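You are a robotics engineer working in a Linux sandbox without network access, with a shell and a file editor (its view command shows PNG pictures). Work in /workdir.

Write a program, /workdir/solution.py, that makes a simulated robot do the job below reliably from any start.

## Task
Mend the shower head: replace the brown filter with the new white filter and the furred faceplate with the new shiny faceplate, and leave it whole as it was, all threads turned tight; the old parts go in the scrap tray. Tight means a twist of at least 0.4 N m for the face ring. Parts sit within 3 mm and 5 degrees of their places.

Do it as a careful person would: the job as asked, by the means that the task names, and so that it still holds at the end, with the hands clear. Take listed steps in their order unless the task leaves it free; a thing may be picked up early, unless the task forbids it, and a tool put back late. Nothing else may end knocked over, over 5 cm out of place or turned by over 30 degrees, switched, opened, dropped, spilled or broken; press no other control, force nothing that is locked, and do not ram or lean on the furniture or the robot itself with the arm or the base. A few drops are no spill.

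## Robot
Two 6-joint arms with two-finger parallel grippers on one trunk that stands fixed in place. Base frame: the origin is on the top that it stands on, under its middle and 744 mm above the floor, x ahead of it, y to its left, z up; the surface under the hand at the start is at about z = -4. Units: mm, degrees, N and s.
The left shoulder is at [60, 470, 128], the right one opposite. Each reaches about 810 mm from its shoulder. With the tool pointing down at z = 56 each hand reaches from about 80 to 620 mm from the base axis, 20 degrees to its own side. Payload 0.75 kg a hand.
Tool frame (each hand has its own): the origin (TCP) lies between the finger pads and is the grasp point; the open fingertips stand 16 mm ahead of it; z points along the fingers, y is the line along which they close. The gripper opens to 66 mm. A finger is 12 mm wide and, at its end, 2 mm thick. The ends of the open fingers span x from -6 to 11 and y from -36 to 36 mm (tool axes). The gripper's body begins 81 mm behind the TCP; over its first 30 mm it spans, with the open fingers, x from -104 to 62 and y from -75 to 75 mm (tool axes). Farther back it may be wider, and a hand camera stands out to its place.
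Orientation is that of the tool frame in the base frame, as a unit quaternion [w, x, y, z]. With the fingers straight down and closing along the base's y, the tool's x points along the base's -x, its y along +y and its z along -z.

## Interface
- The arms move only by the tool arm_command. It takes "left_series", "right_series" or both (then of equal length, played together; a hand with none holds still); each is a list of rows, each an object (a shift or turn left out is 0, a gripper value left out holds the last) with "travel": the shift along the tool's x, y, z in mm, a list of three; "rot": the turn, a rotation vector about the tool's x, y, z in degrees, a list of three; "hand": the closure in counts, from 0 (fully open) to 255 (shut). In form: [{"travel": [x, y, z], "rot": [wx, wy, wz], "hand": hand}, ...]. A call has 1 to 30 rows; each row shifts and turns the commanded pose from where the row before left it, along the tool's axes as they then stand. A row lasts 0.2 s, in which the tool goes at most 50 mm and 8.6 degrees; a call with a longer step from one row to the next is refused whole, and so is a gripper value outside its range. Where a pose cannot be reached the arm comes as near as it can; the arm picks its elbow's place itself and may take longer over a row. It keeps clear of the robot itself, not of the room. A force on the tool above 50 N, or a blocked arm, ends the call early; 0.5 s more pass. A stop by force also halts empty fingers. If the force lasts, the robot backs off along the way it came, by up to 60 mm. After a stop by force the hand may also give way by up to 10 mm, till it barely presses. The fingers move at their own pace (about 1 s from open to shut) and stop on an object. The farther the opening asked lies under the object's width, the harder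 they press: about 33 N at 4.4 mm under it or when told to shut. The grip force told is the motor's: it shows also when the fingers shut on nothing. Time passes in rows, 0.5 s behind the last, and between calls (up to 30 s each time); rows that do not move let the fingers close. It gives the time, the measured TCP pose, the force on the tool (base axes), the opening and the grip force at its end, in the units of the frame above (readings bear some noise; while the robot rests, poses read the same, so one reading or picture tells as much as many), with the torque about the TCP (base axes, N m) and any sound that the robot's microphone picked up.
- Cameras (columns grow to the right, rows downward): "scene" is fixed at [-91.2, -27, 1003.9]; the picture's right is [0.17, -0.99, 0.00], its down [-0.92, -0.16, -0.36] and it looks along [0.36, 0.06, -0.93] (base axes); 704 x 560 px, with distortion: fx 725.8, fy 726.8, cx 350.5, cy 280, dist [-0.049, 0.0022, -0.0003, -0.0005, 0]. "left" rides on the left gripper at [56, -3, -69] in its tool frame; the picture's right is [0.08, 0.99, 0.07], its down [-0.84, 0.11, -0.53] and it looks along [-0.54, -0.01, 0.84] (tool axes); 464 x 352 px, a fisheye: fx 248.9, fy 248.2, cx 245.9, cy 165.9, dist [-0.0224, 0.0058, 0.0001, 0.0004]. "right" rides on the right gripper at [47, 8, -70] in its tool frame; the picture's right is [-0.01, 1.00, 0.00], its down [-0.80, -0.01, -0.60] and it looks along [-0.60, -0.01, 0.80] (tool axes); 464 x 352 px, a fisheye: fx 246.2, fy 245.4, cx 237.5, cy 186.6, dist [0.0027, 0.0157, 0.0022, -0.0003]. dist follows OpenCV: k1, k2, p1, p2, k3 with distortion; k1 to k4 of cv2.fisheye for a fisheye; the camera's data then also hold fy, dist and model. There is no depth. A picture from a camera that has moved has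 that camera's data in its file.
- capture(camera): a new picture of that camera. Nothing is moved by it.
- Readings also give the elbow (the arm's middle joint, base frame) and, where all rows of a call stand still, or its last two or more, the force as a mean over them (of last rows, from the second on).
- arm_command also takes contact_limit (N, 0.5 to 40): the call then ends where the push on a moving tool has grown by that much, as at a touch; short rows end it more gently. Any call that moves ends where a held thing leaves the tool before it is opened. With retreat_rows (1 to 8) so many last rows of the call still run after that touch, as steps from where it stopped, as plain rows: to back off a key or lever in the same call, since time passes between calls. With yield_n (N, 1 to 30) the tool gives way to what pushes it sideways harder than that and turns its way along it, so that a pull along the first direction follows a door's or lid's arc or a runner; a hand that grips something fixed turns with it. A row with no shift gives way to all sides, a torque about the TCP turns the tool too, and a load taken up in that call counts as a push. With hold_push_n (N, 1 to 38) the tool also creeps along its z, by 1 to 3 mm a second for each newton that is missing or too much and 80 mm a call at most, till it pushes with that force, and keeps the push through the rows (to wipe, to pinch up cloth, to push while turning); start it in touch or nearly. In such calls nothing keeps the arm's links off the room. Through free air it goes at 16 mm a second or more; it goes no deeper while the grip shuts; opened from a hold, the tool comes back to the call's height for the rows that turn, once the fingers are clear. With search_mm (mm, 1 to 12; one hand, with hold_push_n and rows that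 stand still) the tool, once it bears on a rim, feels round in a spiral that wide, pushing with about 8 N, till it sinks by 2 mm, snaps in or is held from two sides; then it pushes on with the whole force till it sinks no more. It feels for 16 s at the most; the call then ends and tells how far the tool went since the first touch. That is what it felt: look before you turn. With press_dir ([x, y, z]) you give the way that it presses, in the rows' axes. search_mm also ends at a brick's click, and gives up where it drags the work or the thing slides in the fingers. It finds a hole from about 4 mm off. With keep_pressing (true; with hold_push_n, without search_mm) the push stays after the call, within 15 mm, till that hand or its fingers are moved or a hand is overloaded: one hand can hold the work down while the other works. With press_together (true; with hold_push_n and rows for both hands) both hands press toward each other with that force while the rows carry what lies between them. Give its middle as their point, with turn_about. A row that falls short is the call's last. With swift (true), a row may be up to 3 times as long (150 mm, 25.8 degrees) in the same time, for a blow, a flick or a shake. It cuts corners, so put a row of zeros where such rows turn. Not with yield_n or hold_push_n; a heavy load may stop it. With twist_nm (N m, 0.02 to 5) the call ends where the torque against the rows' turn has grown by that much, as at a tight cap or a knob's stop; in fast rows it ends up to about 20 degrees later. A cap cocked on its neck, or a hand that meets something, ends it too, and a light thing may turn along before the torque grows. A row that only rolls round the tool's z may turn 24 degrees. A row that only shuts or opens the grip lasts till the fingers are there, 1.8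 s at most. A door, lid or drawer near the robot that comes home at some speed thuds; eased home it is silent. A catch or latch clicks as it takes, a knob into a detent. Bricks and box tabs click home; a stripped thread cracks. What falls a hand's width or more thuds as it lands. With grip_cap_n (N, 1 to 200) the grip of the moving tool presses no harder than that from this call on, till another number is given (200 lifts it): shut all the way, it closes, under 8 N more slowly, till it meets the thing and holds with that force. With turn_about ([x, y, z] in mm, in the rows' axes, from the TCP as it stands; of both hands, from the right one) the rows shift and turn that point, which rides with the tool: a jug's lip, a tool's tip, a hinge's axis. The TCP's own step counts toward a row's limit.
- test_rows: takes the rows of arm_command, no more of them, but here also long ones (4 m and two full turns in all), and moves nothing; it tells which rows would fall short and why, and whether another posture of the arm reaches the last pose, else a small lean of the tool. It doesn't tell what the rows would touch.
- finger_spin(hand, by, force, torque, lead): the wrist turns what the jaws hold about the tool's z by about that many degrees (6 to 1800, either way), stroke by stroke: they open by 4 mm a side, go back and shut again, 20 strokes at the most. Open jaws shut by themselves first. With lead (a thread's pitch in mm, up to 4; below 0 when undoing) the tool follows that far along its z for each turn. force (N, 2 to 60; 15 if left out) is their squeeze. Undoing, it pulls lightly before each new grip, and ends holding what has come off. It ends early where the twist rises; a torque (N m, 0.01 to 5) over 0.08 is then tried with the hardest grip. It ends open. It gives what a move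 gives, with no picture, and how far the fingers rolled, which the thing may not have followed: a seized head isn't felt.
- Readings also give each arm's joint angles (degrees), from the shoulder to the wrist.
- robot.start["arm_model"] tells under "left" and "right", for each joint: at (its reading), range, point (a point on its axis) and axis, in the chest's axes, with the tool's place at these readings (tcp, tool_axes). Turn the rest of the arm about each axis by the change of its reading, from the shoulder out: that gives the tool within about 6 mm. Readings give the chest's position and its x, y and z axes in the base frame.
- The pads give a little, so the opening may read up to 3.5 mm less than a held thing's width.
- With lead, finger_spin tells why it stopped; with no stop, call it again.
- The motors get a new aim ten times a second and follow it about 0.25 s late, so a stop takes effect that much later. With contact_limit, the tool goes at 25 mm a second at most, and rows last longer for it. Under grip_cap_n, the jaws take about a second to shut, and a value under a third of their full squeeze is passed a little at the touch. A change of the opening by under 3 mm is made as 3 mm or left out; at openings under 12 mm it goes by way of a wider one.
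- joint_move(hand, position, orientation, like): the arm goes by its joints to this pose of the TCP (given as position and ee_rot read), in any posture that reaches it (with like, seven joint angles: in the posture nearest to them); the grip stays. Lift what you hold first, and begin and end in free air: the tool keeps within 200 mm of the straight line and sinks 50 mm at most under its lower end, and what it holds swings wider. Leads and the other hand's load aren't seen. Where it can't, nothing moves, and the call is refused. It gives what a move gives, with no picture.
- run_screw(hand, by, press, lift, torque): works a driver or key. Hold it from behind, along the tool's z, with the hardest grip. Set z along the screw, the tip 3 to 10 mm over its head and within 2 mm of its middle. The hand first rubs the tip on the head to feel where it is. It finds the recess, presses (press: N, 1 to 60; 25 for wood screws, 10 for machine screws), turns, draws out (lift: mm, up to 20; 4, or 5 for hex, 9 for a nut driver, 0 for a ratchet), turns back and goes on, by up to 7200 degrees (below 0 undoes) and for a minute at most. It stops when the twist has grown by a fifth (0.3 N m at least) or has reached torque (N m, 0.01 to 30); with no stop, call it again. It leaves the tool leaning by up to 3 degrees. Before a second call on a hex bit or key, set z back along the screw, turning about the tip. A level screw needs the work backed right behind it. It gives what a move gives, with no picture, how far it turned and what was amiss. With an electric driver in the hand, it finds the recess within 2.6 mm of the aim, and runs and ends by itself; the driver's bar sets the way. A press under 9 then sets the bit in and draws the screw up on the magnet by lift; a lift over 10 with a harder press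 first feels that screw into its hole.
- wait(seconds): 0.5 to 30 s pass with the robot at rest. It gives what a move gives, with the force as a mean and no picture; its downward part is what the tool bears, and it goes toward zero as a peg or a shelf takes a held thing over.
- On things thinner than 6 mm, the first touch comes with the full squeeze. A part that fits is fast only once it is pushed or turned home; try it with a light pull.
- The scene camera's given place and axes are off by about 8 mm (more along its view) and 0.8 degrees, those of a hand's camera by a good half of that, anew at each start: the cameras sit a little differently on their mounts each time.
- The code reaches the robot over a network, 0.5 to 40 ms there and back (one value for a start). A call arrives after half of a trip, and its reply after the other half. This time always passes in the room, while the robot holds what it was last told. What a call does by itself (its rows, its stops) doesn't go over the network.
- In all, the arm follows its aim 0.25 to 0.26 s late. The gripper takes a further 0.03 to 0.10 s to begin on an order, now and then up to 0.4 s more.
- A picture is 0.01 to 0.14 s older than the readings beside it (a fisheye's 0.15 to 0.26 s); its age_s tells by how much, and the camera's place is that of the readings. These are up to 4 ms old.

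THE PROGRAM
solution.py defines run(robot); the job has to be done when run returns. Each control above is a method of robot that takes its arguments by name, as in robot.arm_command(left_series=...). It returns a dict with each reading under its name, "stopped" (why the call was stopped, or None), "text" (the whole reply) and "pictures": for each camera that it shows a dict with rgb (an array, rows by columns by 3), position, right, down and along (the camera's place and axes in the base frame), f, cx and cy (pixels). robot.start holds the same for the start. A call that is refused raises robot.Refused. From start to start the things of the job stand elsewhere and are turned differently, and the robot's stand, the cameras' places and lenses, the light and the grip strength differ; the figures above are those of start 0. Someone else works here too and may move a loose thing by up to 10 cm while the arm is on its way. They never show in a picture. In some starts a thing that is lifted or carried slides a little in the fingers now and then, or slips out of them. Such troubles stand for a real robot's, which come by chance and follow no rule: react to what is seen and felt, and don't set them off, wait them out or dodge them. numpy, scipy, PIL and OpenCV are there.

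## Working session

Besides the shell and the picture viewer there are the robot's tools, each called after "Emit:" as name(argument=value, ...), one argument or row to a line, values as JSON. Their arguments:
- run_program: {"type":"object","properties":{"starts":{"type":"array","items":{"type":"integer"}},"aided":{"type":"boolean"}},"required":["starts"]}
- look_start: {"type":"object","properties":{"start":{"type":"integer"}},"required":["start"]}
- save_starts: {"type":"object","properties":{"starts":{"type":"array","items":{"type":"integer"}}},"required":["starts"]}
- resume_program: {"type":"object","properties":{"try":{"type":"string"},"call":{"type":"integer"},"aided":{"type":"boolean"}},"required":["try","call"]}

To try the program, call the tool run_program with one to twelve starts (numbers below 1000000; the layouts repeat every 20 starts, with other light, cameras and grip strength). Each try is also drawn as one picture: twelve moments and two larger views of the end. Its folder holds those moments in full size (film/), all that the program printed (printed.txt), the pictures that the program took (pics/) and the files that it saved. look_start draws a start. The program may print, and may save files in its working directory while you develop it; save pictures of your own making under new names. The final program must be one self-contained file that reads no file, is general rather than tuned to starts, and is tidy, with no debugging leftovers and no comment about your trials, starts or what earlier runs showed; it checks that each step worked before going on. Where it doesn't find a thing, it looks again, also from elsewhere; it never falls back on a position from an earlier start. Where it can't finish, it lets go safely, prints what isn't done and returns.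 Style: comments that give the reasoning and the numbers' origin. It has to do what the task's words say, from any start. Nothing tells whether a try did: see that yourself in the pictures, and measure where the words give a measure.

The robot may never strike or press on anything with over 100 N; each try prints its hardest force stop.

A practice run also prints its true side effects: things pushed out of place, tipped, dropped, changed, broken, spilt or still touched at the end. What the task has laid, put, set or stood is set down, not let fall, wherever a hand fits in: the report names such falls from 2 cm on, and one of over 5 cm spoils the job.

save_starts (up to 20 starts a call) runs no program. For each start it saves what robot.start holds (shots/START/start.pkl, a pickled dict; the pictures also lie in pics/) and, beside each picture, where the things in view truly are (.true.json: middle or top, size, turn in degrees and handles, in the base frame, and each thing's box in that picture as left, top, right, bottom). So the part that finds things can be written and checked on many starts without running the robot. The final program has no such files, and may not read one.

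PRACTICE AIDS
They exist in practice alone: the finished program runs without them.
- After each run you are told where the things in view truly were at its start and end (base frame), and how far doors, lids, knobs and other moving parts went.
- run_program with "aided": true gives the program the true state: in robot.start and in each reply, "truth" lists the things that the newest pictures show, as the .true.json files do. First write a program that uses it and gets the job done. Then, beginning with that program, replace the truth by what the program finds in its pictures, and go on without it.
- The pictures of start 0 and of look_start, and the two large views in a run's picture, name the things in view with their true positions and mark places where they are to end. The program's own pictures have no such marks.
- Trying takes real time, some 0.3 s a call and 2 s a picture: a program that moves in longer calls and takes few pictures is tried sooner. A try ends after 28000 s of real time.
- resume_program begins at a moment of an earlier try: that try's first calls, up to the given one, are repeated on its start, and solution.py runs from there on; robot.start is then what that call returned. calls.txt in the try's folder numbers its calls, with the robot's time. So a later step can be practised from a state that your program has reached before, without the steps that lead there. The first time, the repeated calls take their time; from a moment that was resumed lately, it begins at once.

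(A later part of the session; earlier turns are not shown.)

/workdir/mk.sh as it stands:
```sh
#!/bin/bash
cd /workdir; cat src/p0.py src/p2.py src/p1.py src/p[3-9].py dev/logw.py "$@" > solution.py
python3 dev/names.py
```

```bash
cd /workdir && cat src/p4.py
```

```text
class Bench:
    def __init__(self, robot):
        self.robot = robot
        self.left, self.right = self.arms = [Arm(robot, side) for side in ("left", "right")]
        self.head = Part("shower head", STAND, "navy", 50, 72)
        self.ring = Part("face ring", RING, "black", 56.9, 7, RING_SEAT, 29.2, 8.5, 8)
        self.old_plate = Part("furred faceplate", OLD_PLATE, "cream", 41.6, 8, RIM, 14.2, 1.5, 10, 12)
        self.new_plate = Part("shiny faceplate", NEW_PLATE, "speckled", 41.6, 8, RIM, 14.2, 1.5, 10, 12)
        self.old_filter = Part("brown filter", OLD_FILTER, "brown", 34, 45, FILTER_SEAT, 40.2, 27, 27)
        self.new_filter = Part("white filter", NEW_FILTER, "blue", 34, 44, FILTER_SEAT, 40.2, 27, 48)
        self.parts = [self.head, self.ring, self.old_plate, self.new_plate, self.old_filter, self.new_filter]
        self.size, self.sightings = 1.0, []
        self.scene_error = np.zeros(3)
        self.leaflet = self.tray_walls = np.zeros((0, 3))
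        self.tray = self.tray_half = None

    @property
    def table(self):
        return -4.0 if self.head.pose is None else self.head.pose[2, 3]

    def seat(self, part):
        return self.head.pose @ shift(UP * part.seat * self.size)

    def middle(self, part, pose):
        return apply(pose, UP * part.shape.height * self.size / 2)

    def resting(self, part, spot, turns=0, heading=0.0):
        """Pose of a part that rests with its middle over spot, so many quarter turns from upright."""
        pose = frame(rot(UP * heading) @ rot([0, 90 * turns + part.cant * (turns == 1), 0]))
        lowest = apply(pose, part.cloud * self.size)[:, 2].min()
        return shift(spot - [*self.middle(part, pose)[:2], lowest]) @ pose

    def over_head(self, pose):
        return norm(pose[:2, 3] - self.head.pose[:2, 3]) < 30

    def in_tray(self, point):
        return (np.abs(apply(inv(self.tray), point)[:2]) < self.tray_half).all()

    def by_nearness(self, position):
        return sorted(self.arms, key=lambda arm: norm(arm.shoulder - position))

    def cloud(self, parts):
        return np.vstack([MAST, ARM_FEET, self.leaflet, self.tray_walls]
                         + [apply(part.pose, part.cloud * self.size) for part in parts if part.pose is not None])

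    # ---- moving about

    def travel(self, arm, goal, alone=True):
        if alone:
            self.park(self.left if arm is self.right else self.right)
        cruise = self.table + (114 + (arm.load.tips if arm.load else 0)) * self.size + 40

        def raised(pose):
            return shift(UP * max(cruise - pose[2, 3], 0)) @ pose

        if arm.pose[2, 3] < cruise - 8:
            arm.glide(arm.forward(arm.within_reach(raised(arm.pose))), step=15)
        q = arm.within_reach(raised(goal))
        if norm(apart(arm.forward(q), arm.pose)) > 9:
            arm.swing(q)

    def park(self, arm):
        rest = arm.stance(np.array([290, arm.shoulder[1] * 0.85, 240]))
        if norm(apart(rest, arm.pose)) > 25:
            self.travel(arm, rest, alone=False)

    def grasp(self, arm, part, pose, lean, turn):
        if quarters(pose):
            return arm.stance(apply(pose, UP * part.waist * self.size), lean, turn) @ shift([-2, 0, -11])
        point = apply(pose, UP * part.tips * self.size)
        if part is self.head:
            return arm.stance(point, lean, turn) @ shift([0, 0, -6])
        slope = np.sin(np.radians(lean))
        corner = max(11 * slope, -6 * slope) - 8 * slope ** 2
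        return arm.stance(point + UP * corner, lean, turn) @ shift([-8 * slope, 0, -16])

    def opening(self, part):
        return min(66, 2 * part.radius * self.size + 18)

    def rise(self, part):
        """How far a part rises off its seat till it is clear."""
        return part.overlap * self.size + 6

    def room(self, part, pose, *more):
        others = [other for other in self.parts if other is not part and other.pose is not None
                  and not (self.over_head(pose) and self.over_head(other.pose))]
        return cKDTree(np.vstack([self.cloud(others), *more]))

    def best_grasp(self, arm, part, pose, leans, *more):
        room, hand = self.room(part, pose, *more), hand_cloud(self.opening(part))
        turns = range(-160, 161, 10)
        if quarters(pose) == 1:
            along = (bearing(pose[:3, 2]) - bearing(apply(pose, UP * part.waist) - arm.shoulder)) % 180
            turns = along, along - 180
        best = 100, None
        for effort, lean, turn in sorted((abs(lean - leans[0]) / 2 + abs(turn) / 15 * (1 + abs(lean) / 20), lean, turn)
                                         for lean in leans for turn in turns):
            if effort >= best[0]:
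                break
            tool = self.grasp(arm, part, pose, lean, turn)
            ends = tool, shift(UP * self.rise(part)) @ tool
            gap = min(room.query(apply(end, hand), distance_upper_bound=23)[0].min() for end in ends)
            cost = effort + max(0, 23 - gap) ** 2 / 4
            if cost < best[0] and all(arm.solve(end) is not None for end in ends):
                best = cost, tool
        return best

    def plan(self, part, target, arms=None, leans=(0, 10, 20, -15, 30, 40)):
        best = 100, None
        for lean in leans:
            effort = abs(lean) / 3 + (lean / 10) ** 2
            for arm in arms or self.by_nearness(target[:3, 3]):
                if effort < best[0]:
                    (take_cost, take), (give_cost, give) = (self.best_grasp(arm, part, pose, [lean]) for pose in (part.pose, target))
                    if effort + take_cost + give_cost < best[0]:
                        best = effort + take_cost + give_cost, (arm, take, give)
        if best[1]: LOG('plan', part.name, best[0], best[1][0].side, 180 - tilt(best[1][1]))
        return best[1]

    def free_spots(self, arm, part):
        room, spots = cKDTree(self.cloud([other for other in self.parts if other is not part])), []
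        for x in range(100, 400, 20):
            for y in range(-300, 301, 20):
                spot = np.array([x, y, self.table])
                gap = min(room.query(spot + UP * 15)[0], room.query(spot + UP * 110)[0] - 20)
                if not self.in_tray(spot) and 230 < norm(spot - arm.shoulder) < 540:
                    spots.append((norm(spot - self.head.pose[:3, 3]) + 0.3 * norm(spot - arm.shoulder) + 10 * max(0, 85 - gap), x, y))
        return [np.array([x, y, self.table]) for _, x, y in sorted(spots)]

    # ---- calibration

    def find_camera(self, arm):
        picture = arm.look()
        picture.blind[3:-3, 3:-3] = 0
        seen = fit(picture, Fingers(arm.width), arm.pose, 1, [4, 4, 4, 0.25, 0.25, 0.25], reach=30)
        LOG('fingers', arm.side, seen.share, apart(seen.pose, arm.pose)[:3]); KEEP('fingers')
        if seen.share > 0.75:
            arm.mount = inv(seen.pose) @ picture.pose
        return seen.share > 0.75

    def adjust(self):
        def unpack(x):
            mounts = [shift(UP * 16) @ frame(rot([*tilt, 0])) @ shift(UP * -16) @ arm.mount for arm, tilt in zip(self.arms, x[17:].reshape(2, 2))]
            return x[:12].reshape(2, 6), mounts, frame(rot(UP * x[15]), x[12:15]), x[16] / 100

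        def misses(x):
            biases, mounts, head, size = unpack(x)
            rows = []
            for arm, motors, seen in self.sightings:
                i = self.arms.index(arm)
                tool = arm.forward(motors + biases[i])
                miss = apart(head @ inv(mounts[i] @ frame(seen[:3, :3], seen[:3, 3] * size)), tool) / [0.5, 0.5, 0.5, 0.15, 0.15, 0.2]
                rows += [miss / (1 + miss @ miss / 24) ** 0.25, (tool - arm.forward(motors))[:3, 3] / 20]
            return np.concatenate(rows + [(biases / [2, 1.5, 1.5, 4, 4, 4]).ravel(), [(size - 1) / 0.05], x[17:] / 0.15])

        x = np.r_[self.left.bias, self.right.bias, self.head.pose[:3, 3], bearing(self.head.pose[:3, 0]), 100 * self.size, np.zeros(4)]
        result = least_squares(misses, x, max_nfev=6)
        (self.left.bias, self.right.bias), (self.left.mount, self.right.mount), self.head.pose, self.size = unpack(result.x)
        self.cost = result.cost

    def sight_head(self, arm):
        picture = arm.look()
        guesses = [self.head.pose] + [frame(rot(UP * yaw), spot) for spot in spot_heads(picture, self.table)[:2]
                                      for yaw in sorted(range(-84, 97, 12), key=abs)]
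        best = Sighting(self.head.pose, 0, 0)
        for guess in guesses:
            seen = fit(picture, OLD_HEAD, guess, self.size, [20, 20, 20, 4, 4, 6], reach=30)
            if seen.count > 80 and seen.share > best.share:
                best = seen
                KEEP('head')
            if best.share > 0.85:
                break
        self.shares.append(best.share)
        if best.share < 0.7:
            return False
        if not self.sightings:
            self.head.pose = frame(rot(UP * bearing(best.pose[:3, 0])), best.pose[:3, 3])
        relative = inv(picture.pose) @ best.pose
        self.sightings.append((arm, arm.motors, frame(relative[:3, :3], relative[:3, 3] / self.size)))
        self.adjust()
        return True

    def calibrate(self, arm):
        self.shares, good = [], 0
        for height, back, side, lean, turn in ((200, 20, 0, 0, 0), (175, 70, 50, 0, 0), (175, 70, -50, 0, 0), (165, 0, 0, 15, 0),
                                               (160, 0, 0, 0, 150), (160, 0, 0, 0, 75), (160, 0, 0, 0, -75), (160, 0, 0, 0, -150), (150, 0, 0, 0, 0)):
            foot = self.head.pose[:3, 3]
            out = unit((foot - arm.shoulder) * [1, 1, 0])
            view = foot + UP * height * self.size - back * out + side * np.cross(UP, out)
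            self.travel(arm, arm.stance(view, lean, turn))
            good += self.sight_head(arm)
        LOG('calib', np.array(self.shares), arm.bias, self.head.pose[:3, 3], '%.3f' % self.size, self.cost)
        if good < 5:
            raise Trouble(f"the {arm.side} hand's camera does not make out the shower head")

    # ---- looking

    def scene(self):
        picture = Picture(self.robot.capture(camera="scene")["pictures"]["scene"])
        picture.pose[:3, 3] -= self.scene_error
        return picture

    def overviews(self):
        for arm in self.arms:
            self.park(arm)
        yield self.scene()
        for y, x in ((300, 280), (130, 300), (130, 190), (0, 290), (0, 190)):
            for arm in self.arms[::-1]:
                self.travel(arm, arm.stance(np.array([x, y * np.sign(arm.shoulder[1]), 280])))
                yield arm.look()

    def look(self, arm):
        picture = arm.look()
        if self.over_head(arm.pose):
            seen = fit(picture, STAND, self.head.pose, self.size, [1, 1, 0.7, 0.15, 0.15, 0.5], 5, self.cover(self.head))
            offset = apply(self.head.pose, UP * RIM) - apply(seen.pose, UP * RIM)
            if norm(offset) > 0.9 and seen.share > 0.7: LOG('   stand', seen.share, seen.count, offset); KEEP('stand')
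            if seen.share > 0.75 and seen.count > 40:
                arm.correct(offset)
                picture.pose = arm.pose @ arm.mount
        return picture

    def cover(self, part):
        return ([(other.shape, other.pose) for other in self.parts if other is not part and other.pose is not None]
                + [(arm.load.shape, arm.pose @ arm.load.in_hand) for arm in self.arms if arm.load not in (None, part)])

    def sight(self, picture, part, guess, spread, reach, **options):
        if spread[0] > 5 and quarters(guess) == 1:
            spread = *spread[:5], 10
        seen = first = fit(picture, part.shape, guess, self.size, spread, reach, self.cover(part), **options)
        if spread[0] > 5 and first.share < 0.7:
            for offset in circle(7, 0, 8)[0] + apart(first.pose, guess)[:3] * [1, 1, 0]:
                other = fit(picture, part.shape, shift(offset) @ guess, self.size, spread, 5, self.cover(part), **options)
                if other.score > 1.15 * seen.score and other.share > seen.share:
                    seen = other
        return seen

    def see(self, picture, part, guesses, spread=(8, 8, 0.7, 0.3, 0.3, 0.1), reach=13, **options):
        best = Sighting(None, 0, 0)
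        for guess in guesses:
            seen = self.sight(picture, part, guess, spread, reach, **options)
            if part.matches(seen) and seen.score > 1.15 * best.score:
                best = seen
                LOG('  see', part.name, seen.share, seen.count, apart(seen.pose, guesses[0])); KEEP(part.name)
                if guess is guesses[0] and seen.share > 0.7:
                    break
        if not best.count: LOG('  unseen', part.name, seen.share); KEEP('no ' + part.name)
        return best.pose

    def see_on_head(self, picture, part):
        return self.see(picture, part, [shift(UP * z) @ self.seat(part) for z in (0, 8, 16, 28, 40)], (3, 3, 4, 2, 2, 0.1))

    def spots(self, picture, part):
        known = picture.shadow(self.cloud([other for other in self.parts if other is not part]))
        view = picture.plan_view(picture.tones[part.tone] * (1 - known), self.table + 0.8 * part.shape.height)
        radius = part.diameter / 2
        score = disc_mean(view, radius) - 1.5 * disc_mean(view, radius + 30, radius + 16)
        return [spot + UP * self.table for spot in peaks(score * WORKTOP, 0.14)]

    def recognise(self, picture, part, spot):
        eye, best = picture.pose[:3, 3], Sighting(None, 0, 0)
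        ray = spot + UP * 0.8 * part.shape.height - eye
        shares = []
        for turns, heading in [(0, 0), (2, 0)] + [(1, heading) for heading in range(0, 360, 20)]:
            guess = self.resting(part, spot, turns, heading)
            if turns == 1:
                mark = apply(guess, UP * part.mark * self.size)
                guess = shift(eye + ray * (mark[2] - eye[2]) / ray[2] - mark) @ guess
            seen = self.sight(picture, part, guess, (8, 8, 1.5, 0.7, 0.7, 0.1), 20)
            shares.append(seen.share)
            if part.matches(seen) and seen.share > best.share + 0.03:
                best = seen
            if best.share > 0.85:
                break
        LOG('  recognised', part.name, np.array(shares[:2]), max(shares[2:], default=0), best.pose is not None and self.middle(part, best.pose))
        return best.pose

    def look_at(self, part, pose):
        """A picture from above a place where the part may be, or None where no hand gets there."""
        middle = self.middle(part, pose)
        room, hand = cKDTree(self.cloud([] if self.over_head(pose) else self.parts)), hand_cloud(66)
        for arm in self.by_nearness(middle):
            for turn in sorted(range(-150, 151, 15), key=abs):
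                if self.over_head(pose):
                    tool = arm.stance(middle + UP * (self.table + 160 * self.size - middle[2]), 0, turn)
                else:
                    tool = arm.stance(middle, 0, turn) @ shift([70, 0, -160] - arm.mount[:3, 3])
                ends = tool, shift(UP * (self.table + 160 - tool[2, 3])) @ tool
                if all(arm.solve(end) is not None and room.query(apply(end, hand))[0].min() > 15 for end in ends):
                    arm.grip(66)
                    self.travel(arm, tool)
                    arm.glide(tool, step=15)
                    return self.look(arm)
        return None

    def find(self, part):
        if part.pose is not None:
            return
        picture = self.look_at(part, self.seat(part))
        part.pose = picture and self.see_on_head(picture, part)
        if part.pose is not None:
            return
        for overview in self.overviews():
            for rough in self.spots(overview, part):
                LOG('candidate', part.name, rough)
                picture = self.look_at(part, shift(rough))
                for spot in self.spots(picture, part) + [rough] if picture else []:
                    part.pose = self.recognise(picture, part, spot) if norm(spot - rough) < 60 else None
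                    if part.pose is not None:
                        return
        raise Trouble(f"the {part.name} is nowhere to be seen")

    def note_tray(self, found):
        if found:
            self.tray, self.tray_half = found
            box = box_cloud((*-self.tray_half, 0), (*self.tray_half, 30))
            self.tray_walls = apply(self.tray, box[(np.abs(box[:, :2]) == self.tray_half).any(1)])
            LOG('tray', self.tray[:2, 3], bearing(self.tray[:3, 0]), 2 * self.tray_half)
        return bool(found)

    def find_tray(self):
        for picture in self.overviews():
            if self.note_tray(spot_tray(picture, self.table)):
                middle = self.tray[:3, 3]
                arm = self.by_nearness(middle)[0]
                if arm.load:
                    return
                turn = (bearing(self.tray[:3, 0]) - bearing(middle - arm.shoulder)) % 180 - 90
                ahead = apply(arm.mount, [0, -115, 335])
                self.travel(arm, arm.stance(middle, 0, turn) @ shift(-ahead))
                if self.note_tray(spot_tray(arm.look(), self.table)):
                    return
        raise Trouble("the scrap tray is nowhere to be seen")

    def find_head(self):
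        for picture in self.overviews():
            for spot in spot_heads(picture, self.table)[:1]:
                self.head.pose, self.sightings, self.shares = shift(spot), [], []
                arm = self.by_nearness(spot)[0]
                self.travel(arm, arm.stance(spot + UP * 220))
                if self.sight_head(arm):
                    return
        raise Trouble("the shower head is nowhere to be seen")

    def survey(self):
        for arm in sorted(self.arms, key=lambda arm: norm(arm.told[:3, 3] - arm.shoulder)):
            arm.regain_command()
            arm.grip(66)
            self.park(arm)
        for arm in self.arms:
            for turn in (30, -30, -60, None):
                if self.find_camera(arm):
                    break
                if turn is None:
                    raise Trouble("camera")
                self.travel(arm, arm.stance(arm.pose[:3, 3] * [1, 1, 0], -10, turn))
        self.find_head()
        for arm in self.by_nearness(self.head.pose[:3, 3]):
            self.calibrate(arm)
        for part in (self.ring, self.old_plate, self.old_filter):
            part.pose = self.seat(part)
        picture = next(self.overviews())
        for spot in spot_heads(picture, self.table)[:1]:
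            if norm(spot - self.head.pose[:3, 3]) < 60:
                self.scene_error += spot - self.head.pose[:3, 3]
        picture = self.scene()
        picture.blind |= picture.shadow(apply(self.head.pose, drum_cloud(28, 0, 114) * self.size))
        leaflet = spot_leaflet(picture, self.table)
        self.leaflet = self.leaflet if leaflet is None else leaflet
        self.find_tray()
        for part in (self.new_filter, self.new_plate):
            for spot in self.spots(picture, part)[:1]:
                part.pose = shift(spot)
                LOG('spot', part.name, spot)
```

```bash
cd /workdir && cat src/p5.py
```

```text
class Repair(Bench):
    # ---- taking and giving

    def reach_round(self, arm, part, tool, alone=True):
        arm.grip(self.opening(part))
        self.travel(arm, tool, alone)
        top = apply(part.pose, part.cloud * self.size)[:, 2].max() - apply(tool, [[-6, 0, 16], [11, 0, 16]])[:, 2].min()
        for height in (top + 30, top + 7, 0):
            picture = self.look(arm)
            if picture.shows(picture.project(self.middle(part, part.pose))):
                seen = self.see(picture, part, [part.pose])
                if seen is None:
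                    part.pose = None
                    raise Trouble(f"the {part.name} is not where it was")
                moved = shift((self.middle(part, seen) - self.middle(part, part.pose)) * [1, 1, 0])
                tool, part.pose = moved @ tool, moved @ part.pose
            if height == 0:
                arm.settle(shift(UP * (top + 7)) @ tool, 1.2, 3.0)
            arm.glide(arm.forward(arm.within_reach(shift(UP * height) @ tool)), step=10 if height > top + 10 else 5)
        arm.settle(tool, 0.8, 1.2)
        return tool

    def close_on(self, arm, part):
        arm.shut()
        excess = arm.width - (2 * part.radius if quarters(part.pose) else part.diameter) * self.size
        LOG('  closed', part.name, excess)
        if not -6 < excess < 2:
            part.pose = None
            part.tips += 2 * (0 < excess < 20 and part is not self.ring)
            raise Trouble(f"the fingers missed the {part.name}")
        arm.load, part.in_hand, part.pose = part, inv(arm.pose) @ part.pose, None
        part.in_hand[1, 3] = 0

    def pick(self, arm, part, tool):
        tool = self.reach_round(arm, part, tool)
        self.close_on(arm, part)
        arm.glide(shift(UP * self.rise(part)) @ tool, step=4)

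    def see_load(self, arm):
        part, picture = arm.load, self.look(arm)
        guesses = [arm.pose @ shift(UP * 10) @ nudge([0, 0, slide, 0, turn, 0]) @ shift(UP * -10) @ part.in_hand
                   for turn in (0, 15, -15, 30, -30) for slide in (0, 5)]
        seen = self.see(picture, part, guesses, (3, 1.5, 3, 1.5, 4, 0.1), axes=arm.pose[:3, :3])
        if seen is None:
            raise Trouble(f"the {part.name} is not in the hand as it was")
        part.in_hand = inv(arm.pose) @ seen
        return picture

    def aim(self, arm, tool, target):
        axis = (tool @ arm.load.in_hand)[:3, 2]
        tool = frame(rot(np.degrees(np.cross(axis, target[:3, 2])))) @ tool
        return shift(apart(target, tool @ arm.load.in_hand)[:3]) @ tool

    def let_go(self, arm):
        part = arm.load
        arm.press(0)
        arm.load, part.pose = None, arm.pose @ part.in_hand
        arm.grip(self.opening(part))

    def lower(self, arm, tool):
        idle = max(arm.force[2], 4)
        for depth in range(-2, 20, 3):
            arm.glide(shift(UP * -depth) @ tool, step=3, free=False)
            if arm.pose[2, 3] > tool[2, 3] - depth + 2.0 or arm.force[2] > idle + 6:
                break
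        LOG('  down', arm.load.name, depth, apart(arm.pose, tool)[:3], arm.force)
        self.let_go(arm)

    def set_down(self, arm, tool, target):
        part = arm.load
        self.travel(arm, tool, alone=False)
        for height in (40, 8):
            if self.in_tray(target[:3, 3]):
                self.check_tray(self.look(arm))
            self.see_load(arm)
            tool = self.aim(arm, tool, target)
            arm.glide(arm.forward(arm.within_reach(shift(UP * height) @ tool)), step=10)
        self.lower(arm, tool)
        arm.glide(shift(UP * 30) @ arm.pose)
        part.pose = self.see(self.look(arm), part, [target])

    def check_tray(self, picture):
        cells = np.abs(apply(inv(self.tray), GRID[largest_patch(red_cells(picture, self.table))])[:, :2])
        outside = (cells > self.tray_half + 12).any(1)
        LOG('  tray cells', len(cells), outside.sum())
        if outside.sum() > 60 or len(cells) < 200:
            self.tray = None
            raise Trouble("the scrap tray is not where it was")

    def carry(self, part, spot, heading, **choice):
        """Put a part down at spot, lying as it does."""
        turns = quarters(part.pose)
        arm, give = self.fetch(part, self.resting(part, spot, turns, heading), **choice)
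        self.set_down(arm, give, self.resting(part, spot, turns, bearing((give @ part.in_hand)[:3, 2])))
        self.find(part)

    def fetch(self, part, target, **choice):
        plan = self.plan(part, target, **choice)
        if plan is None:
            arm = (choice.get("arms") or self.by_nearness(target[:3, 3]))[0]
            for spot in self.free_spots(arm, part)[:40:4]:
                if self.plan(part, self.resting(part, spot, quarters(part.pose))):
                    self.carry(part, spot, 0)
                    break
            plan = self.plan(part, target, **choice)
        if plan is None or quarters(part.pose) != quarters(target):
            raise Trouble(f"no hand can carry the {part.name} to its place")
        arm, take, give = plan
        self.pick(arm, part, take)
        return arm, give

    def tipping_place(self, part):
        room, hand = cKDTree(self.cloud([other for other in self.parts if other is not part])), hand_cloud(66)
        for gap in (30, 12):
            for arm in self.by_nearness(part.pose[:3, 3]):
                for turn in (0, 30, -30, 60, -60):
                    for spot in self.free_spots(arm, part):
                        tools = [arm.stance(spot + UP * 20, lean, turn) for lean in (55, 25, 0, -25, -47)]
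                        if (all(room.query(apply(tool, hand), distance_upper_bound=gap)[0].min() > gap for tool in tools)
                                and all(arm.solve(shift(UP * z) @ tool) is not None for tool in tools for z in (0, 35))):
                            return arm, spot, bearing(spot - arm.shoulder) + turn
        raise Trouble(f"there is no room to stand the {part.name} up")

    def stand_up(self, part):
        self.find(part)
        if not quarters(part.pose):
            return
        arm, spot, ahead = self.tipping_place(part)
        LOG('tipping place', arm.side, spot, ahead)
        self.carry(part, spot, ahead)
        turns = quarters(part.pose)
        heading = bearing(part.pose[:3, 2]) if turns == 1 else ahead + 180
        outward = np.cos(np.radians(heading - ahead)) > 0
        spot = np.r_[self.middle(part, part.pose)[:2], self.table]
        turn = (heading - bearing(spot - arm.shoulder) + 180 * outward) % 360 - 180
        before, after = (-43, 52) if outward else (52, -43)
        part.pose = self.resting(part, spot, turns, heading)
        self.reach_round(arm, part, self.grasp(arm, part, part.pose, 0, turn))
        for left in range(turns - 1, -1, -1):
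            target = self.resting(part, np.r_[self.middle(part, part.pose)[:2], self.table], left, heading)
            angle = min(tilt(part.pose) - tilt(target), 95) * np.sign(after - before)
            take = self.grasp(arm, part, part.pose, 4.5 - angle / 2, turn)
            arm.glide(take)
            arm.settle(take, 1.2, 1.2)
            TRUE(part.name)
            self.close_on(arm, part)
            give = take @ frame(rot([0, -angle, 0]))
            give = shift(self.middle(part, target) - self.middle(part, give @ part.in_hand)) @ give
            arm.glide(shift(UP * 25) @ take)
            arm.glide(shift(UP * 20) @ give)
            arm.glide(shift(UP * 10) @ give)
            TRUE(part.name)
            self.lower(arm, shift(UP * 4) @ give)
            TRUE(part.name)
            part.pose = shift((self.middle(part, part.pose) - self.middle(part, target)) * [1, 1, 0]) @ target
        arm.glide(shift(UP * 70) @ arm.pose)
        picture = self.look_at(part, part.pose)
        part.pose = picture and self.recognise(picture, part, part.pose[:3, 3])
        if part.pose is None or quarters(part.pose):
            raise Trouble(f"the {part.name} does not stand upright")

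    def slide_on(self, part, target):
        mouth = part.overlap * self.size
        arm, tool = self.fetch(part, target)
        self.travel(arm, tool)
        for attempt in range(8):
            aside = shift(rot(UP * 137.5 * attempt)[:, 0] * 0.8 * np.sqrt(max(attempt - 1, 0)))
            for height in (7 if attempt else 22, 7, 5):
                self.see_load(arm)
                tool = self.aim(arm, tool, aside @ target)
                arm.glide(arm.forward(arm.within_reach(shift(UP * (mouth + height)) @ tool)), step=8)
            arm.settle(shift(UP * (mouth + 5)) @ tool, 0.45, 1.5)
            done = arm.feel_down(shift(UP * (mouth - 5)) @ tool, 3)
            if part is self.new_filter:
                done = arm.push_down(tool) < mouth - 4
            else:
                done = done and arm.feel_down(shift(-UP) @ tool, 3.5)
            LOG('  slid', arm.load.name, done, apart(arm.pose, tool)[:3], apart(target, self.seat(arm.load))[:2])
            if done:
                self.let_go(arm)
                return arm
            TRUE(arm.load.name, 'body')
            arm.glide(shift(UP * (mouth + 7)) @ tool, step=4, free=False)
        raise Trouble(f"the {part.name} does not go onto its seat")

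    def sits(self, part, within):
        miss = apart(part.pose, self.seat(part))
        LOG('SITS', part.name, miss[:3], tilt(part.pose), within)
        return norm(miss[:2]) < 3 + within / 5 and miss[2] < within and tilt(part.pose) < 4 + within / 2

    def check_seated(self, arm, part, within):
        arm.glide(arm.forward(arm.within_reach(shift(UP * 30) @ arm.pose)))
        arm.grip(66)
        part.pose = self.see_on_head(self.look(arm), part)
        TRUE(part.name, 'body')
        if part.pose is None or not self.sits(part, within):
            raise Trouble(f"the {part.name} is not on its seat")

    # ---- the face ring

    @property
    def ring_arm(self):
        return self.by_nearness(self.head.pose[:3, 3])[0]

    def grip_ring(self, turn):
        arm, ring = self.ring_arm, self.ring
        if arm.load:
            self.let_go(arm)
            ring.pose = shift(ring.pose[:3, 3])
            arm.swing(arm.within_reach(self.grasp(arm, ring, ring.pose, 0, turn)))
            seen = self.see(self.look(arm), ring, [ring.pose], (2, 2, 3, 1.5, 1.5, 0.1))
            if seen is not None:
                ring.pose = shift(seen[:3, 3])
            arm.settle(self.grasp(arm, ring, ring.pose, 0, turn), 0.7, 1.2)
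        else:
            self.reach_round(arm, ring, self.grasp(arm, ring, ring.pose, 0, turn))
        self.close_on(arm, ring)

    def ring_lift(self):
        """How far the ring in the hand is above its seat."""
        return (self.ring_arm.pose @ self.ring.in_hand)[2, 3] - self.seat(self.ring)[2, 3]

    def ring_comes_free(self, arm):
        tool, seat = arm.pose, self.seat(self.old_plate)
        arm.glide(shift(UP * 9) @ tool, step=3, free=False)
        holes = fit(self.look(arm), NEW_PLATE, seat, self.size, (2, 2, 6, 0.5, 0.5, 0.1), 20)
        LOG('trial', apart(arm.pose, tool)[:3], holes.share, apart(holes.pose, seat)[:3])
        if arm.pose[2, 3] > tool[2, 3] + 5 and holes.share > 0.5 and holes.pose[2, 3] < seat[2, 3] + 2.5:
            arm.glide(shift(UP * 30) @ tool, step=4)
            return True
        arm.glide(tool, step=3, free=False)
        return False

    def take_ring_off(self):
        arm, ring = self.ring_arm, self.ring
        self.find(ring)
        if not self.over_head(ring.pose):
            return
        for stroke in range(10):
            self.grip_ring(-160)
            jammed = not arm.roll(-320, 8, 2 * self.size, twist_nm=0.4 if stroke else 5)
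            LOG('undo', jammed, self.ring_lift(), arm.twist)
            if jammed:
                arm.roll(20, 4)
            if (jammed or stroke >= 2) and self.ring_comes_free(arm):
                self.set_down(arm, *self.place_aside(arm, ring))
                return self.find(ring)
        raise Trouble("the face ring does not come off")

    def place_aside(self, arm, part):
        for spot in self.free_spots(arm, part):
            tool = self.best_grasp(arm, part, shift(spot), [0])[1]
            if tool is not None:
                return tool, shift(spot)
        raise Trouble(f"there is no room for the {part.name}")

    def tighten(self, arm, idle):
        self.grip_ring(30)
        twists = [0]
        while len(twists) < 40 and twists[-1] < 0.72:
            arm.roll(1.2, 2)
            twists.append(arm.twist - idle)
        LOG('tight', idle, np.array(twists))
        return max(twists) > 0.5

    def hook_ring_on(self, arm):
        lip, face = UP * 11.6 * self.size, UP * 20 * self.size
        top = apply(self.new_plate.pose, face)
        self.fetch(self.ring, shift(top - lip), arms=[arm], leans=[0])
        level = self.grasp(arm, self.ring, shift(top - lip), 0, 0)
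        self.travel(arm, level)

        def cocked(height, aside, angle):
            return frame(rot(np.cross(UP, low) * angle), top + UP * height + low * aside) @ shift(-top) @ tool

        for low in (-level[:3, 0], level[:3, 0]) * 3:
            for height in (23, 8, 8):
                plate = fit(self.see_load(arm), NEW_PLATE, self.new_plate.pose, self.size, (2, 2, 3, 0.5, 0.5, 0.1), 13)
                if plate.share > NEW_PLATE.enough:
                    top = apply(plate.pose, face)
                tool = self.aim(arm, level, shift(top - lip))
                arm.glide(shift(UP * height) @ tool)
            if arm.solve(cocked(7, 3, 11), bend=15) is None:
                continue
            arm.glide(cocked(7, 3, 11), step=1.5)
            arm.glide(cocked(1.3, 3, 11), step=1.5)
            arm.settle(cocked(1.3, 3, 11), 1.0, 0.6)
            for stage in ((1.3, -4.5, 11), (-3, -4.5, 0), (-5, -2, 0), (-9, 0, 0)):
                arm.glide(cocked(*stage), step=1.5, free=False)
            LOG('  hooked', apart(arm.pose, tool)[:3], top - apply(self.seat(self.new_plate), face))
            if arm.pose[2, 3] < tool[2, 3] - 3:
                return
            arm.glide(shift(UP * 23) @ tool, step=3, free=False)
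        raise Trouble("the face ring does not go over the faceplate")

    def screw_ring_on(self):
        arm, ring = self.ring_arm, self.ring
        self.stand_up(ring)
        if not self.sits(ring, 15):
            self.hook_ring_on(arm)
        idle, tight = [0.15], False
        for _ in range(12):
            self.grip_ring(160)
            arm.press(2)
            if arm.roll(320, 3, 2 * self.size, twist_nm=0.35) and arm.twist < 0.45:
                idle.append(arm.twist)
                LOG('screw', self.ring_lift(), arm.twist)
            elif self.tighten(arm, np.median(idle)):
                tight = True
                break
        self.let_go(arm)
        self.check_seated(arm, ring, 15)
        if not (tight and self.sits(ring, 2.5)):
            self.take_ring_off()
            raise Trouble("the face ring did not get tight on its seat")

    # ---- the old parts

    def tray_spot(self, part):
        other = self.old_filter if part is self.old_plate else self.old_plate
        ends = apply(self.tray, [[side * 0.42 * self.tray_half[0], 0, 4] for side in (-1, 1)])
        return max(ends, key=lambda spot: norm(spot - self.middle(other, other.pose)))

    def scrap(self, part):
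        self.find(part)
        spot, across = self.tray_spot(part), bearing(self.tray[:3, 1])
        if part is self.old_filter and self.sits(part, 40):
            self.pull_filter()
        elif not self.in_tray(self.middle(part, part.pose)) or self.plan(part, self.resting(part, spot, quarters(part.pose), across)):
            self.carry(part, spot, across)
        self.find(part)
        if not self.in_tray(self.middle(part, part.pose)):
            raise Trouble(f"the {part.name} is not in the scrap tray")

    def plan_pull(self):
        best, hand = (np.inf, None, None), hand_cloud(66)
        for lean in (78, 70, 62):
            hold_cost, hold = self.best_grasp(self.right, self.head, self.head.pose, [lean])
            if hold is not None:
                cost, take = self.best_grasp(self.left, self.old_filter, self.old_filter.pose, [0, 10, 20, 30, -10, -20, -30],
                                             apply(hold, hand[hand[:, 2] < -40]))
                if take is not None and hold_cost + cost < best[0]:
                    best = hold_cost + cost, hold, take
        LOG('pull plan', best[0])
        if best[1] is None:
            raise Trouble("the two hands do not fit round the shower head")
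        return best[1:]

    def hold_body(self, arm, tool):
        arm.grip(66)
        self.travel(arm, shift(UP * 120) @ tool)
        arm.glide(shift(UP * 45) @ tool, step=10)
        seen = self.see(arm.look(), self.old_filter, [self.old_filter.pose], (3, 3, 3, 0.3, 0.3, 0.1), 30)
        if seen is not None:
            tool = tool @ shift([0, apart(seen, self.old_filter.pose)[:3] @ tool[:3, 1], 0])
        arm.glide(tool)
        arm.settle(tool, 0.8, 2.0)
        arm.shut()
        if abs(arm.width - self.head.diameter * self.size) > 5:
            raise Trouble("the fingers missed the body of the shower head")
        for _ in range(2):
            arm.press(7, 7 * tool[:3, 1])
        LOG('hold', arm.width - 50 * self.size, (inv(tool) @ arm.pose)[:3, 3], arm.force)

    def pull_filter(self):
        part, arm, holder = self.old_filter, self.left, self.right
        hold, take = self.plan_pull()
        target = shift(self.tray_spot(part))
        lean = np.degrees(np.arcsin(-take[2, 0]))
        give = self.best_grasp(arm, part, target, [lean])[1]
        if give is None:
            raise Trouble("the left hand does not get into the scrap tray")
        self.hold_body(holder, hold)
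        take = self.reach_round(arm, part, take, alone=False)
        self.close_on(arm, part)
        start, level, newtons = arm.command, holder.pose[2, 3], 7
        for height in range(8, 130, 8):
            arm.play([shift(UP * (height - 4)) @ start, shift(UP * height) @ start])
            holder.read(arm.reply)
            if arm.pose[2, 3] - take[2, 3] > self.rise(part) - 3:
                break
            if holder.pose[2, 3] > level + 2:
                newtons = min(newtons + 5, 25)
                holder.press(newtons, 7 * hold[:3, 1])
            LOG('pull', height, apart(arm.pose, take)[:3], arm.force[2], apart(holder.pose, hold)[:3])
        else:
            raise Trouble("the brown filter is stuck")
        arm.glide(shift(UP * self.rise(part)) @ take, step=4)
        self.set_down(arm, give, target)
        self.withdraw(holder)

    def withdraw(self, arm):
        arm.load = None
        arm.press(0)
        arm.grip(66)
        if tilt(arm.pose) < 125:
            arm.glide(shift(UP * 110) @ arm.pose, step=10)
        self.park(arm)

    # ---- the new parts

    def fit_filter(self):
        part = self.new_filter
        part.pose = None
        self.stand_up(part)
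        if not self.sits(part, 36):
            self.check_seated(self.slide_on(part, self.seat(part)), part, 36)
        arm = self.ring_arm
        top = arm.stance(apply(part.pose, UP * part.shape.height * self.size)) @ shift([-2, 0, -16])
        home = shift(UP * (self.seat(part)[2, 3] - part.pose[2, 3])) @ top
        self.travel(arm, shift(UP * 25) @ top)
        self.look(arm)
        arm.grip(18)
        arm.glide(shift(UP * 6) @ top)
        arm.settle(shift(UP * 6) @ top, 1.0, 2.0)
        arm.push_down(shift(UP * -6) @ home)
        self.check_seated(arm, part, 2.5)

    def fit_plate(self):
        part = self.new_plate
        part.pose = None
        self.stand_up(part)
        if not self.sits(part, 2):
            target = shift([*apply(self.new_filter.pose, UP * 54 * self.size)[:2], self.seat(part)[2, 3]])
            self.check_seated(self.slide_on(part, target), part, 2)

    # ---- the whole job

    def recover(self):
        for arm in self.arms:
            arm.read(self.robot.wait(seconds=1))
            arm.regain_command()
        tray_moved = self.head.pose is not None and self.tray is None
        for arm in self.arms:
            part = arm.load
            if part and arm.width > 8:
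                held = arm.pose @ part.in_hand
                if not (self.over_head(held) and held[2, 3] < self.seat(part)[2, 3] + part.overlap * self.size):
                    if self.tray is None:
                        self.withdraw(self.left if arm is self.right else self.right)
                        self.find_tray()
                    tool, target = self.place_aside(arm, part)
                    tool = self.aim(arm, tool, target)
                    self.travel(arm, tool, alone=False)
                    arm.glide(shift(UP * 15) @ tool, step=10)
                    self.lower(arm, tool)
                    part.pose = None
            self.withdraw(arm)
        if tray_moved:
            self.find_tray()

    def mend(self):
        steps = [("find the things", self.survey),
                 ("take the face ring off", self.take_ring_off),
                 ("scrap the furred faceplate", lambda: self.scrap(self.old_plate)),
                 ("scrap the brown filter", lambda: self.scrap(self.old_filter)),
                 ("fit the white filter", self.fit_filter),
                 ("fit the shiny faceplate", self.fit_plate),
                 ("screw the face ring tight", self.screw_ring_on),
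                 ("take the hands away", lambda: self.park(self.ring_arm))]
        failures = 0
        steps = STEPS(steps)
        while steps and failures < 6:
            try:
                if failures:
                    self.recover()
                if failures < 5:
                    CHECKPOINT(self, steps[0][0])
                    steps[0][1]()
                    steps, failures = steps[1:], 0
                else:
                    break
            except (Trouble, self.robot.Refused) as trouble:
                print(f"Could not {steps[0][0]}: {trouble}")
                LOG('TROUBLE', trouble); TRUE('')
                failures += 1
        print("Not done: " + "; ".join(name for name, _ in steps) if steps else "The shower head is mended.")
```

```bash
cd /workdir && cat dev/logw.py dev/e5.py dev/e11.py dev/e13.py dev/res.py lg.sh sm.sh; ./mk.sh dev/e5.py
```

```text
import pickle, os, traceback
np.set_printoptions(precision=2, suppress=True, linewidth=220)
_L = dict(lines=[], n=0, pics=[], robot=None)
def LOG(*a):
    _L['lines'].append('%d ' % _L['n'] + ' '.join(' '.join(('%.2f' % x if isinstance(x, float) else str(x)).split()) for x in a))
def DBG(v): _L.setdefault('dbg', []).append(v)
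def DRAW(picture, points, targets, share, pose=None, size=1):
    _L['fit'] = (picture.pose.copy(), cv2.imencode('.png', picture.blind)[1], pose, size, share)
    _L['last'] = (picture, picture.project(points), targets, share)
def KEEP(tag=''):
    if 'last' not in _L: return
    picture, uv, targets, share = _L.pop('last'); z = 2; _L['pics'].append((_L['n'], tag, *_L['fit']))
    im = cv2.resize(picture.rgb[..., ::-1].astype(np.uint8), None, fx=z, fy=z, interpolation=cv2.INTER_CUBIC)
    cs, _ = cv2.findContours(cv2.resize(picture.blind, None, fx=z, fy=z), cv2.RETR_LIST, cv2.CHAIN_APPROX_SIMPLE); cv2.drawContours(im, cs, -1, (0, 160, 160), 1)
    for b in targets: cv2.circle(im, tuple(int(v) for v in (b + .5) * z), 1, (0, 0, 255), -1)
    for a in uv: cv2.circle(im, tuple(int(v) for v in (a + .5) * z), 1, (0, 255, 0), -1)
    cv2.putText(im, '%s %.2f' % (tag, share), (5, 690), 0, 1, (0, 255, 255), 2)
    cv2.imwrite('fit_%04d_%s.jpg' % (_L['n'], tag.replace(' ', '_')), im, [1, 88])
class Logged:
    def __init__(s, robot):
        s._r, s.start, s.Refused, s.log = robot, robot.start, robot.Refused, [('start', {}, robot.start)]
        s.truth = {t['name']: t for t in robot.start.get('truth') or []}; _L['robot'] = s
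    def __getattr__(s, name):
        def f(**kw):
            r = getattr(s._r, name)(**kw); _L['n'] += 1
            keep = dict(r)
            keep['pictures'] = {c: dict(p, rgb=cv2.imencode('.png', np.asarray(p['rgb']))[1]) for c, p in (r.get('pictures') or {}).items()}
            s.log.append((name, kw, keep))
            if name == 'capture': s.truth.update({t['name']: t for t in r.get('truth') or []})
            extra = {k: v for k, v in r.items() if v and not k.startswith(('left_', 'right_', 'chest', 'left joints', 'right joints')) and k not in ('text', 'clock', 'truth', 'pictures', 'taken')}
            if extra: LOG('  !', name, r.get('clock'), extra)
            return r
        return f
    def save(s):
        pickle.dump(_L['pics'], open('fits.pkl', 'wb')); pickle.dump(s.log, open('log.pkl', 'wb')); open('log.txt', 'w').write('\n'.join(_L['lines']) + '\n')
def TRUE(*names):
    r = _L['robot']
    if not r.truth: return
    r.capture(camera='scene')
    LOG('  truth', [(n, t['centre'], t['yaw'], t['tilt']) for n, t in r.truth.items() if any(m in n for m in names) and 'centre' in t])
def run(robot):
    robot = Logged(robot)
    try: main(robot)
    except BaseException:
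        LOG(traceback.format_exc()); print("CRASH", traceback.format_exc().split("\n")[-2])
    finally: robot.save()
import base64, zlib
def CHECKPOINT(B, name):
    def plain(o, skip): return {k: v for k, v in vars(o).items() if k not in skip}
    st = dict(arms=[dict(plain(a, ('robot', 'reply', 'load')), load=a.load and B.parts.index(a.load)) for a in B.arms],
              parts=[dict(pose=p.pose, in_hand=p.in_hand) for p in B.parts], step=name,
              bench={k: getattr(B, k) for k in ('size', 'scene_error', 'leaflet', 'tray_walls', 'tray', 'tray_half')})
    open('state_%d.b64' % _L['n'], 'wb').write(base64.b64encode(zlib.compress(pickle.dumps(st)))); LOG('STEP', name)
def STEPS(steps):
    return steps[[n for n, _ in steps].index(_L['step']):] if 'step' in _L else steps
def restore(robot):
    st = pickle.loads(zlib.decompress(base64.b64decode(STATE)))
    class Fake: start = pickle.loads(zlib.decompress(base64.b64decode(START)))
    B = Repair(Fake); B.robot = robot; vars(B).update(st['bench']); _L['step'] = st['step']
    for p, d in zip(B.parts, st['parts']): vars(p).update(d)
    r = robot.wait(seconds=0.5)
    for a, d in zip(B.arms, st['arms']): vars(a).update(d); a.robot = robot; a.load = a.load and B.parts[a.load]; a.read(r)
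    return B
def main(robot):
    Repair(robot).mend(); LOG('END')
def main(robot):
    self = restore(robot); rng = np.random.default_rng(1)
    for k in range(12):
        part = (self.new_plate, self.ring, self.new_filter)[k % 3]
        TRUE(part.name); t = robot.truth[part.name]
        if t['tilt'] > 10: continue
        part.pose = shift([*t['centre'][:2], self.table])
        try:
            spot = self.free_spots(self.right, part)[0]
            arm, give = self.fetch(part, shift(spot)); self.travel(arm, shift([0, -40, 0]) @ give)
            arm.load = None; p = arm.command
            rows = [{'travel': (p[:3, :3].T @ [0, 12, 0]).tolist()} for _ in range(8)]; rows[2]['hand'] = 0
            arm.read(robot.arm_command(**{arm.side + '_series': rows})); arm.regain_command(); robot.wait(seconds=5); self.park(arm)
            TRUE(part.name); t = robot.truth[part.name]; LOG('DROP', part.name, np.array(t['centre']) - spot, t['tilt'])
            part.pose = shift([*t['centre'][:2], self.table]); self.look_at(part, part.pose); self.park(self.right); self.park(self.left)
        except Trouble as e: LOG('TROUBLE', e); self.recover()
def main(robot):
    self = restore(robot)
    for a in self.arms: a.regain_command()
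    for part in (self.new_plate, self.ring, self.new_filter): part.pose = None
    self.find(self.ring)
    for part in (self.new_filter, self.new_plate, self.ring):
        for k in range(2):
            try: self.stand_up(part); TRUE(part.name); break
            except Trouble as e: LOG('TROUBLE', e); TRUE(part.name); self.recover()
# res.py run n main.py : build solution with embedded state
import sys,pickle,base64,zlib,os
run,n,main=sys.argv[1:4]
st=pickle.load(open(f'/workdir/runs/{run}/log.pkl','rb'))[0][2]
if 'arm_model' not in st: st=pickle.load(open('/workdir/shots/0/start.pkl','rb'))
st=dict(st,pictures={c:{k:v for k,v in p.items() if k!='rgb'} for c,p in st['pictures'].items()})
open('/tmp/state.py','w').write('STATE=%r\nSTART=%r\n'%(open(f'/workdir/runs/{run}/state_{n}.b64').read(),base64.b64encode(zlib.compress(pickle.dumps(st)))))
os.system('/workdir/mk.sh /tmp/state.py '+main)
#!/bin/bash
D=${2:-$(ls -d /workdir/runs/* | tail -1)}
awk -v n=$1 '$1>=n' $D/log.txt | sed -E "s/see [0-9.]+ [0-9]+ \[[^]]*\] tool in head//; s/[(),']//g; s/\.0\b//g; s/furred faceplate/P/; s/shower head body/B/; s/face ring/R/; s/\b0\./\./g" | cut -c1-220
#!/bin/bash
for d in /workdir/runs/$1_*; do echo "== ${d##*/}"; /workdir/lg.sh 0 $d | grep -E "${2:-TROUBLE|slid|hooked|orbit|tight |Traceback|settle}" | grep -v STEP | cut -c1-150; done
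undefined STATE restore
undefined START Fake
```

Emit:
run_program(
  starts=[3,12],
  aided=true,
)

```text
start 3: the program ran to its end; ended at 910 s after 436 calls; force stops 0; side effects: none; picture: runs/047_start3/film.png
truly, at the start (base frame, mm): white filter middle [233.0, -111.0, 28.0], turned -14.0 degrees; shiny faceplate middle [208.0, -194.0, 10.0], turned -124.0 degrees; face ring middle [322.0, 56.0, 94.0], turned -98.0 degrees; furred faceplate middle [322.0, 56.0, 106.0], turned -98.0 degrees; scrap top [213.0, 215.0, 4.0], turned -126.0 degrees; shower head body middle [322.0, 56.0, 52.0], turned -98.0 degrees; scrap tray middle [213.0, 215.0, 14.0], turned -126.0 degrees; leaflet middle [514.0, -49.0, 130.0], turned -93.0 degrees
truly, at the end (base frame, mm): shiny faceplate middle [322.0, 57.0, 106.0], turned -130.0 degrees; face ring middle [322.0, 56.0, 94.0], turned 163.0 degrees; brown filter middle [191.0, 184.0, 32.0], turned -85.0 degrees; furred faceplate middle [234.0, 241.0, 14.0], turned -145.0 degrees; scrap top [214.0, 213.0, 4.0], turned -126.0 degrees; scrap tray middle [214.0, 213.0, 14.0], turned -126.0 degrees; shower head body middle [322.0, 56.0, 52.0], turned -101.0 degrees; leaflet middle [514.0, -49.0, 130.0], turned -93.0 degrees
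The shower head is mended.

start 12: the program ran to its end; ended at 984 s after 466 calls; force stops 0; side effects: none; picture: runs/047_start12/film.png
truly, at the start (base frame, mm): white filter middle [277.0, -127.0, 16.0], turned -29.0 degrees; shiny faceplate middle [238.0, -248.0, 0.0], turned -174.0 degrees; face ring middle [275.0, -17.0, 78.0], turned -88.0 degrees; furred faceplate middle [275.0, -17.0, 89.0], turned -88.0 degrees; scrap top [212.0, 156.0, -6.0], turned -42.0 degrees; shower head body middle [275.0, -17.0, 39.0], turned -88.0 degrees; leaflet middle [503.0, -134.0, 122.0], turned -94.0 degrees; scrap tray middle [212.0, 156.0, 4.0], turned -42.0 degrees
truly, at the end (base frame, mm): white filter middle [275.0, -17.0, 67.0], turned -22.0 degrees; shiny faceplate middle [275.0, -18.0, 89.0], turned -165.0 degrees; face ring middle [275.0, -17.0, 78.0], turned 12.0 degrees; brown filter middle [238.0, 131.0, 20.0], turned -50.0 degrees; furred faceplate middle [190.0, 175.0, 4.0], turned -64.0 degrees; scrap top [213.0, 156.0, -6.0], turned -42.0 degrees; scrap tray middle [213.0, 156.0, 4.0], turned -42.0 degrees; leaflet middle [503.0, -134.0, 122.0], turned -94.0 degrees; shower head body middle [275.0, -17.0, 39.0], turned -91.0 degrees
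Could not scrap the brown filter: the scrap tray is not where it was
The shower head is mended.
```

```bash
cd /workdir && ./lg.sh 0 runs/047_start12 | grep -E "tray|TROUBLE|STEP|down"; ./lg.sh 0 runs/047_start3 | grep -E "tray|TROUBLE|STEP|down"; cat dev/show.py; cat dev/moved.py
```

```text
0 STEP find the things
56 tray [222.53 156.98] 138.01 [156.09 119.3 ]
58 tray [217.3 154.67] 137.49 [155.57 119.94]
58 STEP take the R off
124 down R 4 [.69 1.66 .48] [ 1.41 -.81 14.1 ]
128 STEP scrap the P
145 tray cells 1101 0
148 tray cells 755 0
153 down P 4 [ 2.24 -2.36 .19] [ 2.16 -.85 14.61]
157 STEP scrap the brown filter
193 tray cells 0 0
193 TROUBLE the scrap tray is not where it was
194 truth [white filter [277 -127 16] -29 0 shiny faceplate [238 -248 0] -174 0 R [178 -118 -2] -33 0 P [190 175 4] -64 0 B [274 -16 39] -86 3 leaflet [503 -134 122] -94 0 scrap tray [212 156 4] -42 0 brown filter [237 1
204 tray [222.73 156.79] 138.01 [155.91 119.3 ]
209 down brown filter 4 [ .78 -2.19 .46] [1.12 .84 7.36]
217 tray [222.55 156.58] 138.01 [155.91 119.86]
219 tray [218.01 153.28] 137.39 [156.75 119.88]
219 STEP scrap the brown filter
243 tray cells 1392 0
246 tray cells 1057 0
251 down brown filter 4 [ .46 -2.2 .32] [.42 .85 9.42]
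255 STEP fit the white filter
324 STEP fit the shiny faceplate
361 STEP screw the R tight
464 STEP take the hands away
0 STEP find the things
56 tray [212.66 218.02] 52.88 [168.37 124.19]
58 tray [211.51 214.27] 53.37 [167.59 122.84]
58 STEP take the R off
124 down R 4 [-.27 -.32 -1.18] [ .72 -2.67 8.7 ]
128 STEP scrap the P
142 tray cells 1557 0
145 tray cells 901 0
150 down P 4 [ .67 -.61 -1.27] [-3.75 6.84 11.49]
154 STEP scrap the brown filter
187 tray cells 2360 0
190 tray cells 2042 0
195 down brown filter 4 [ .28 -1.51 -.29] [-.51 -1.25 8.48]
203 STEP fit the white filter
272 STEP fit the shiny faceplate
307 STEP screw the R tight
434 STEP take the hands away
# show.py cols scale run:n[,n...] ...   (run like 014_start5)
import sys,pickle,cv2,numpy as np
sys.path.insert(0,'/workdir/dev'); from mont import mont
ims=[]
for a in sys.argv[3:]:
    run,ns=a.split(':'); log=pickle.load(open('/workdir/runs/'+run+'/log.pkl','rb'))
    for n in ns.split(','):
        n=int(n)%len(log)
        while not log[n][2]['pictures']: n+=1
        p=list(log[n][2]['pictures'].values())[0]; im=cv2.imdecode(p['rgb'],1)[...,::-1].copy()
        cv2.putText(im,'%s:%d'%(run,n),(4,16),0,.55,(0,255,255),1); ims.append(im)
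mont(ims,'/workdir/v/a.png',int(sys.argv[1]),float(sys.argv[2]))
import pickle,glob,sys,numpy as np
for d in sorted(glob.glob('/workdir/runs/'+sys.argv[1])):
    log=pickle.load(open(d+'/log.pkl','rb')); L=open(d+'/log.txt').read().split('\n'); last={}
    for n,e in enumerate(log):
        if e[0] not in('capture','start'): continue
        for t in e[2].get('truth') or []:
            if t['name'] in ('scrap tray','leaflet'):
                k,c=last.get(t['name'],(n,t['centre']))
                if np.abs(np.subtract(c,t['centre'])).max()>1: print(d[-8:],t['name'],k,n,np.subtract(t['centre'],c),[l[:70] for l in L if l and l.split()[0].isdigit() and k<=int(l.split()[0])<=n and 'see' not in l][:4])
                last[t['name']]=n,t['centre']
```

```bash
cd /workdir && python3 dev/show.py 3 1 047_start12:145,148,193,243,246,58; python3 dev/moved.py '047*'
```

```text
7_start3 scrap tray 146 154 [ 1. -2.  0.] ['150 down furred faceplate 4 [ 0.67 -0.61 -1.27] [-3.75 6.84 11.49]', '154 STEP scrap the brown filter', '154 SITS brown filter [0. 0. 0.] 0.00 40', '154 pull plan 9.54']
```

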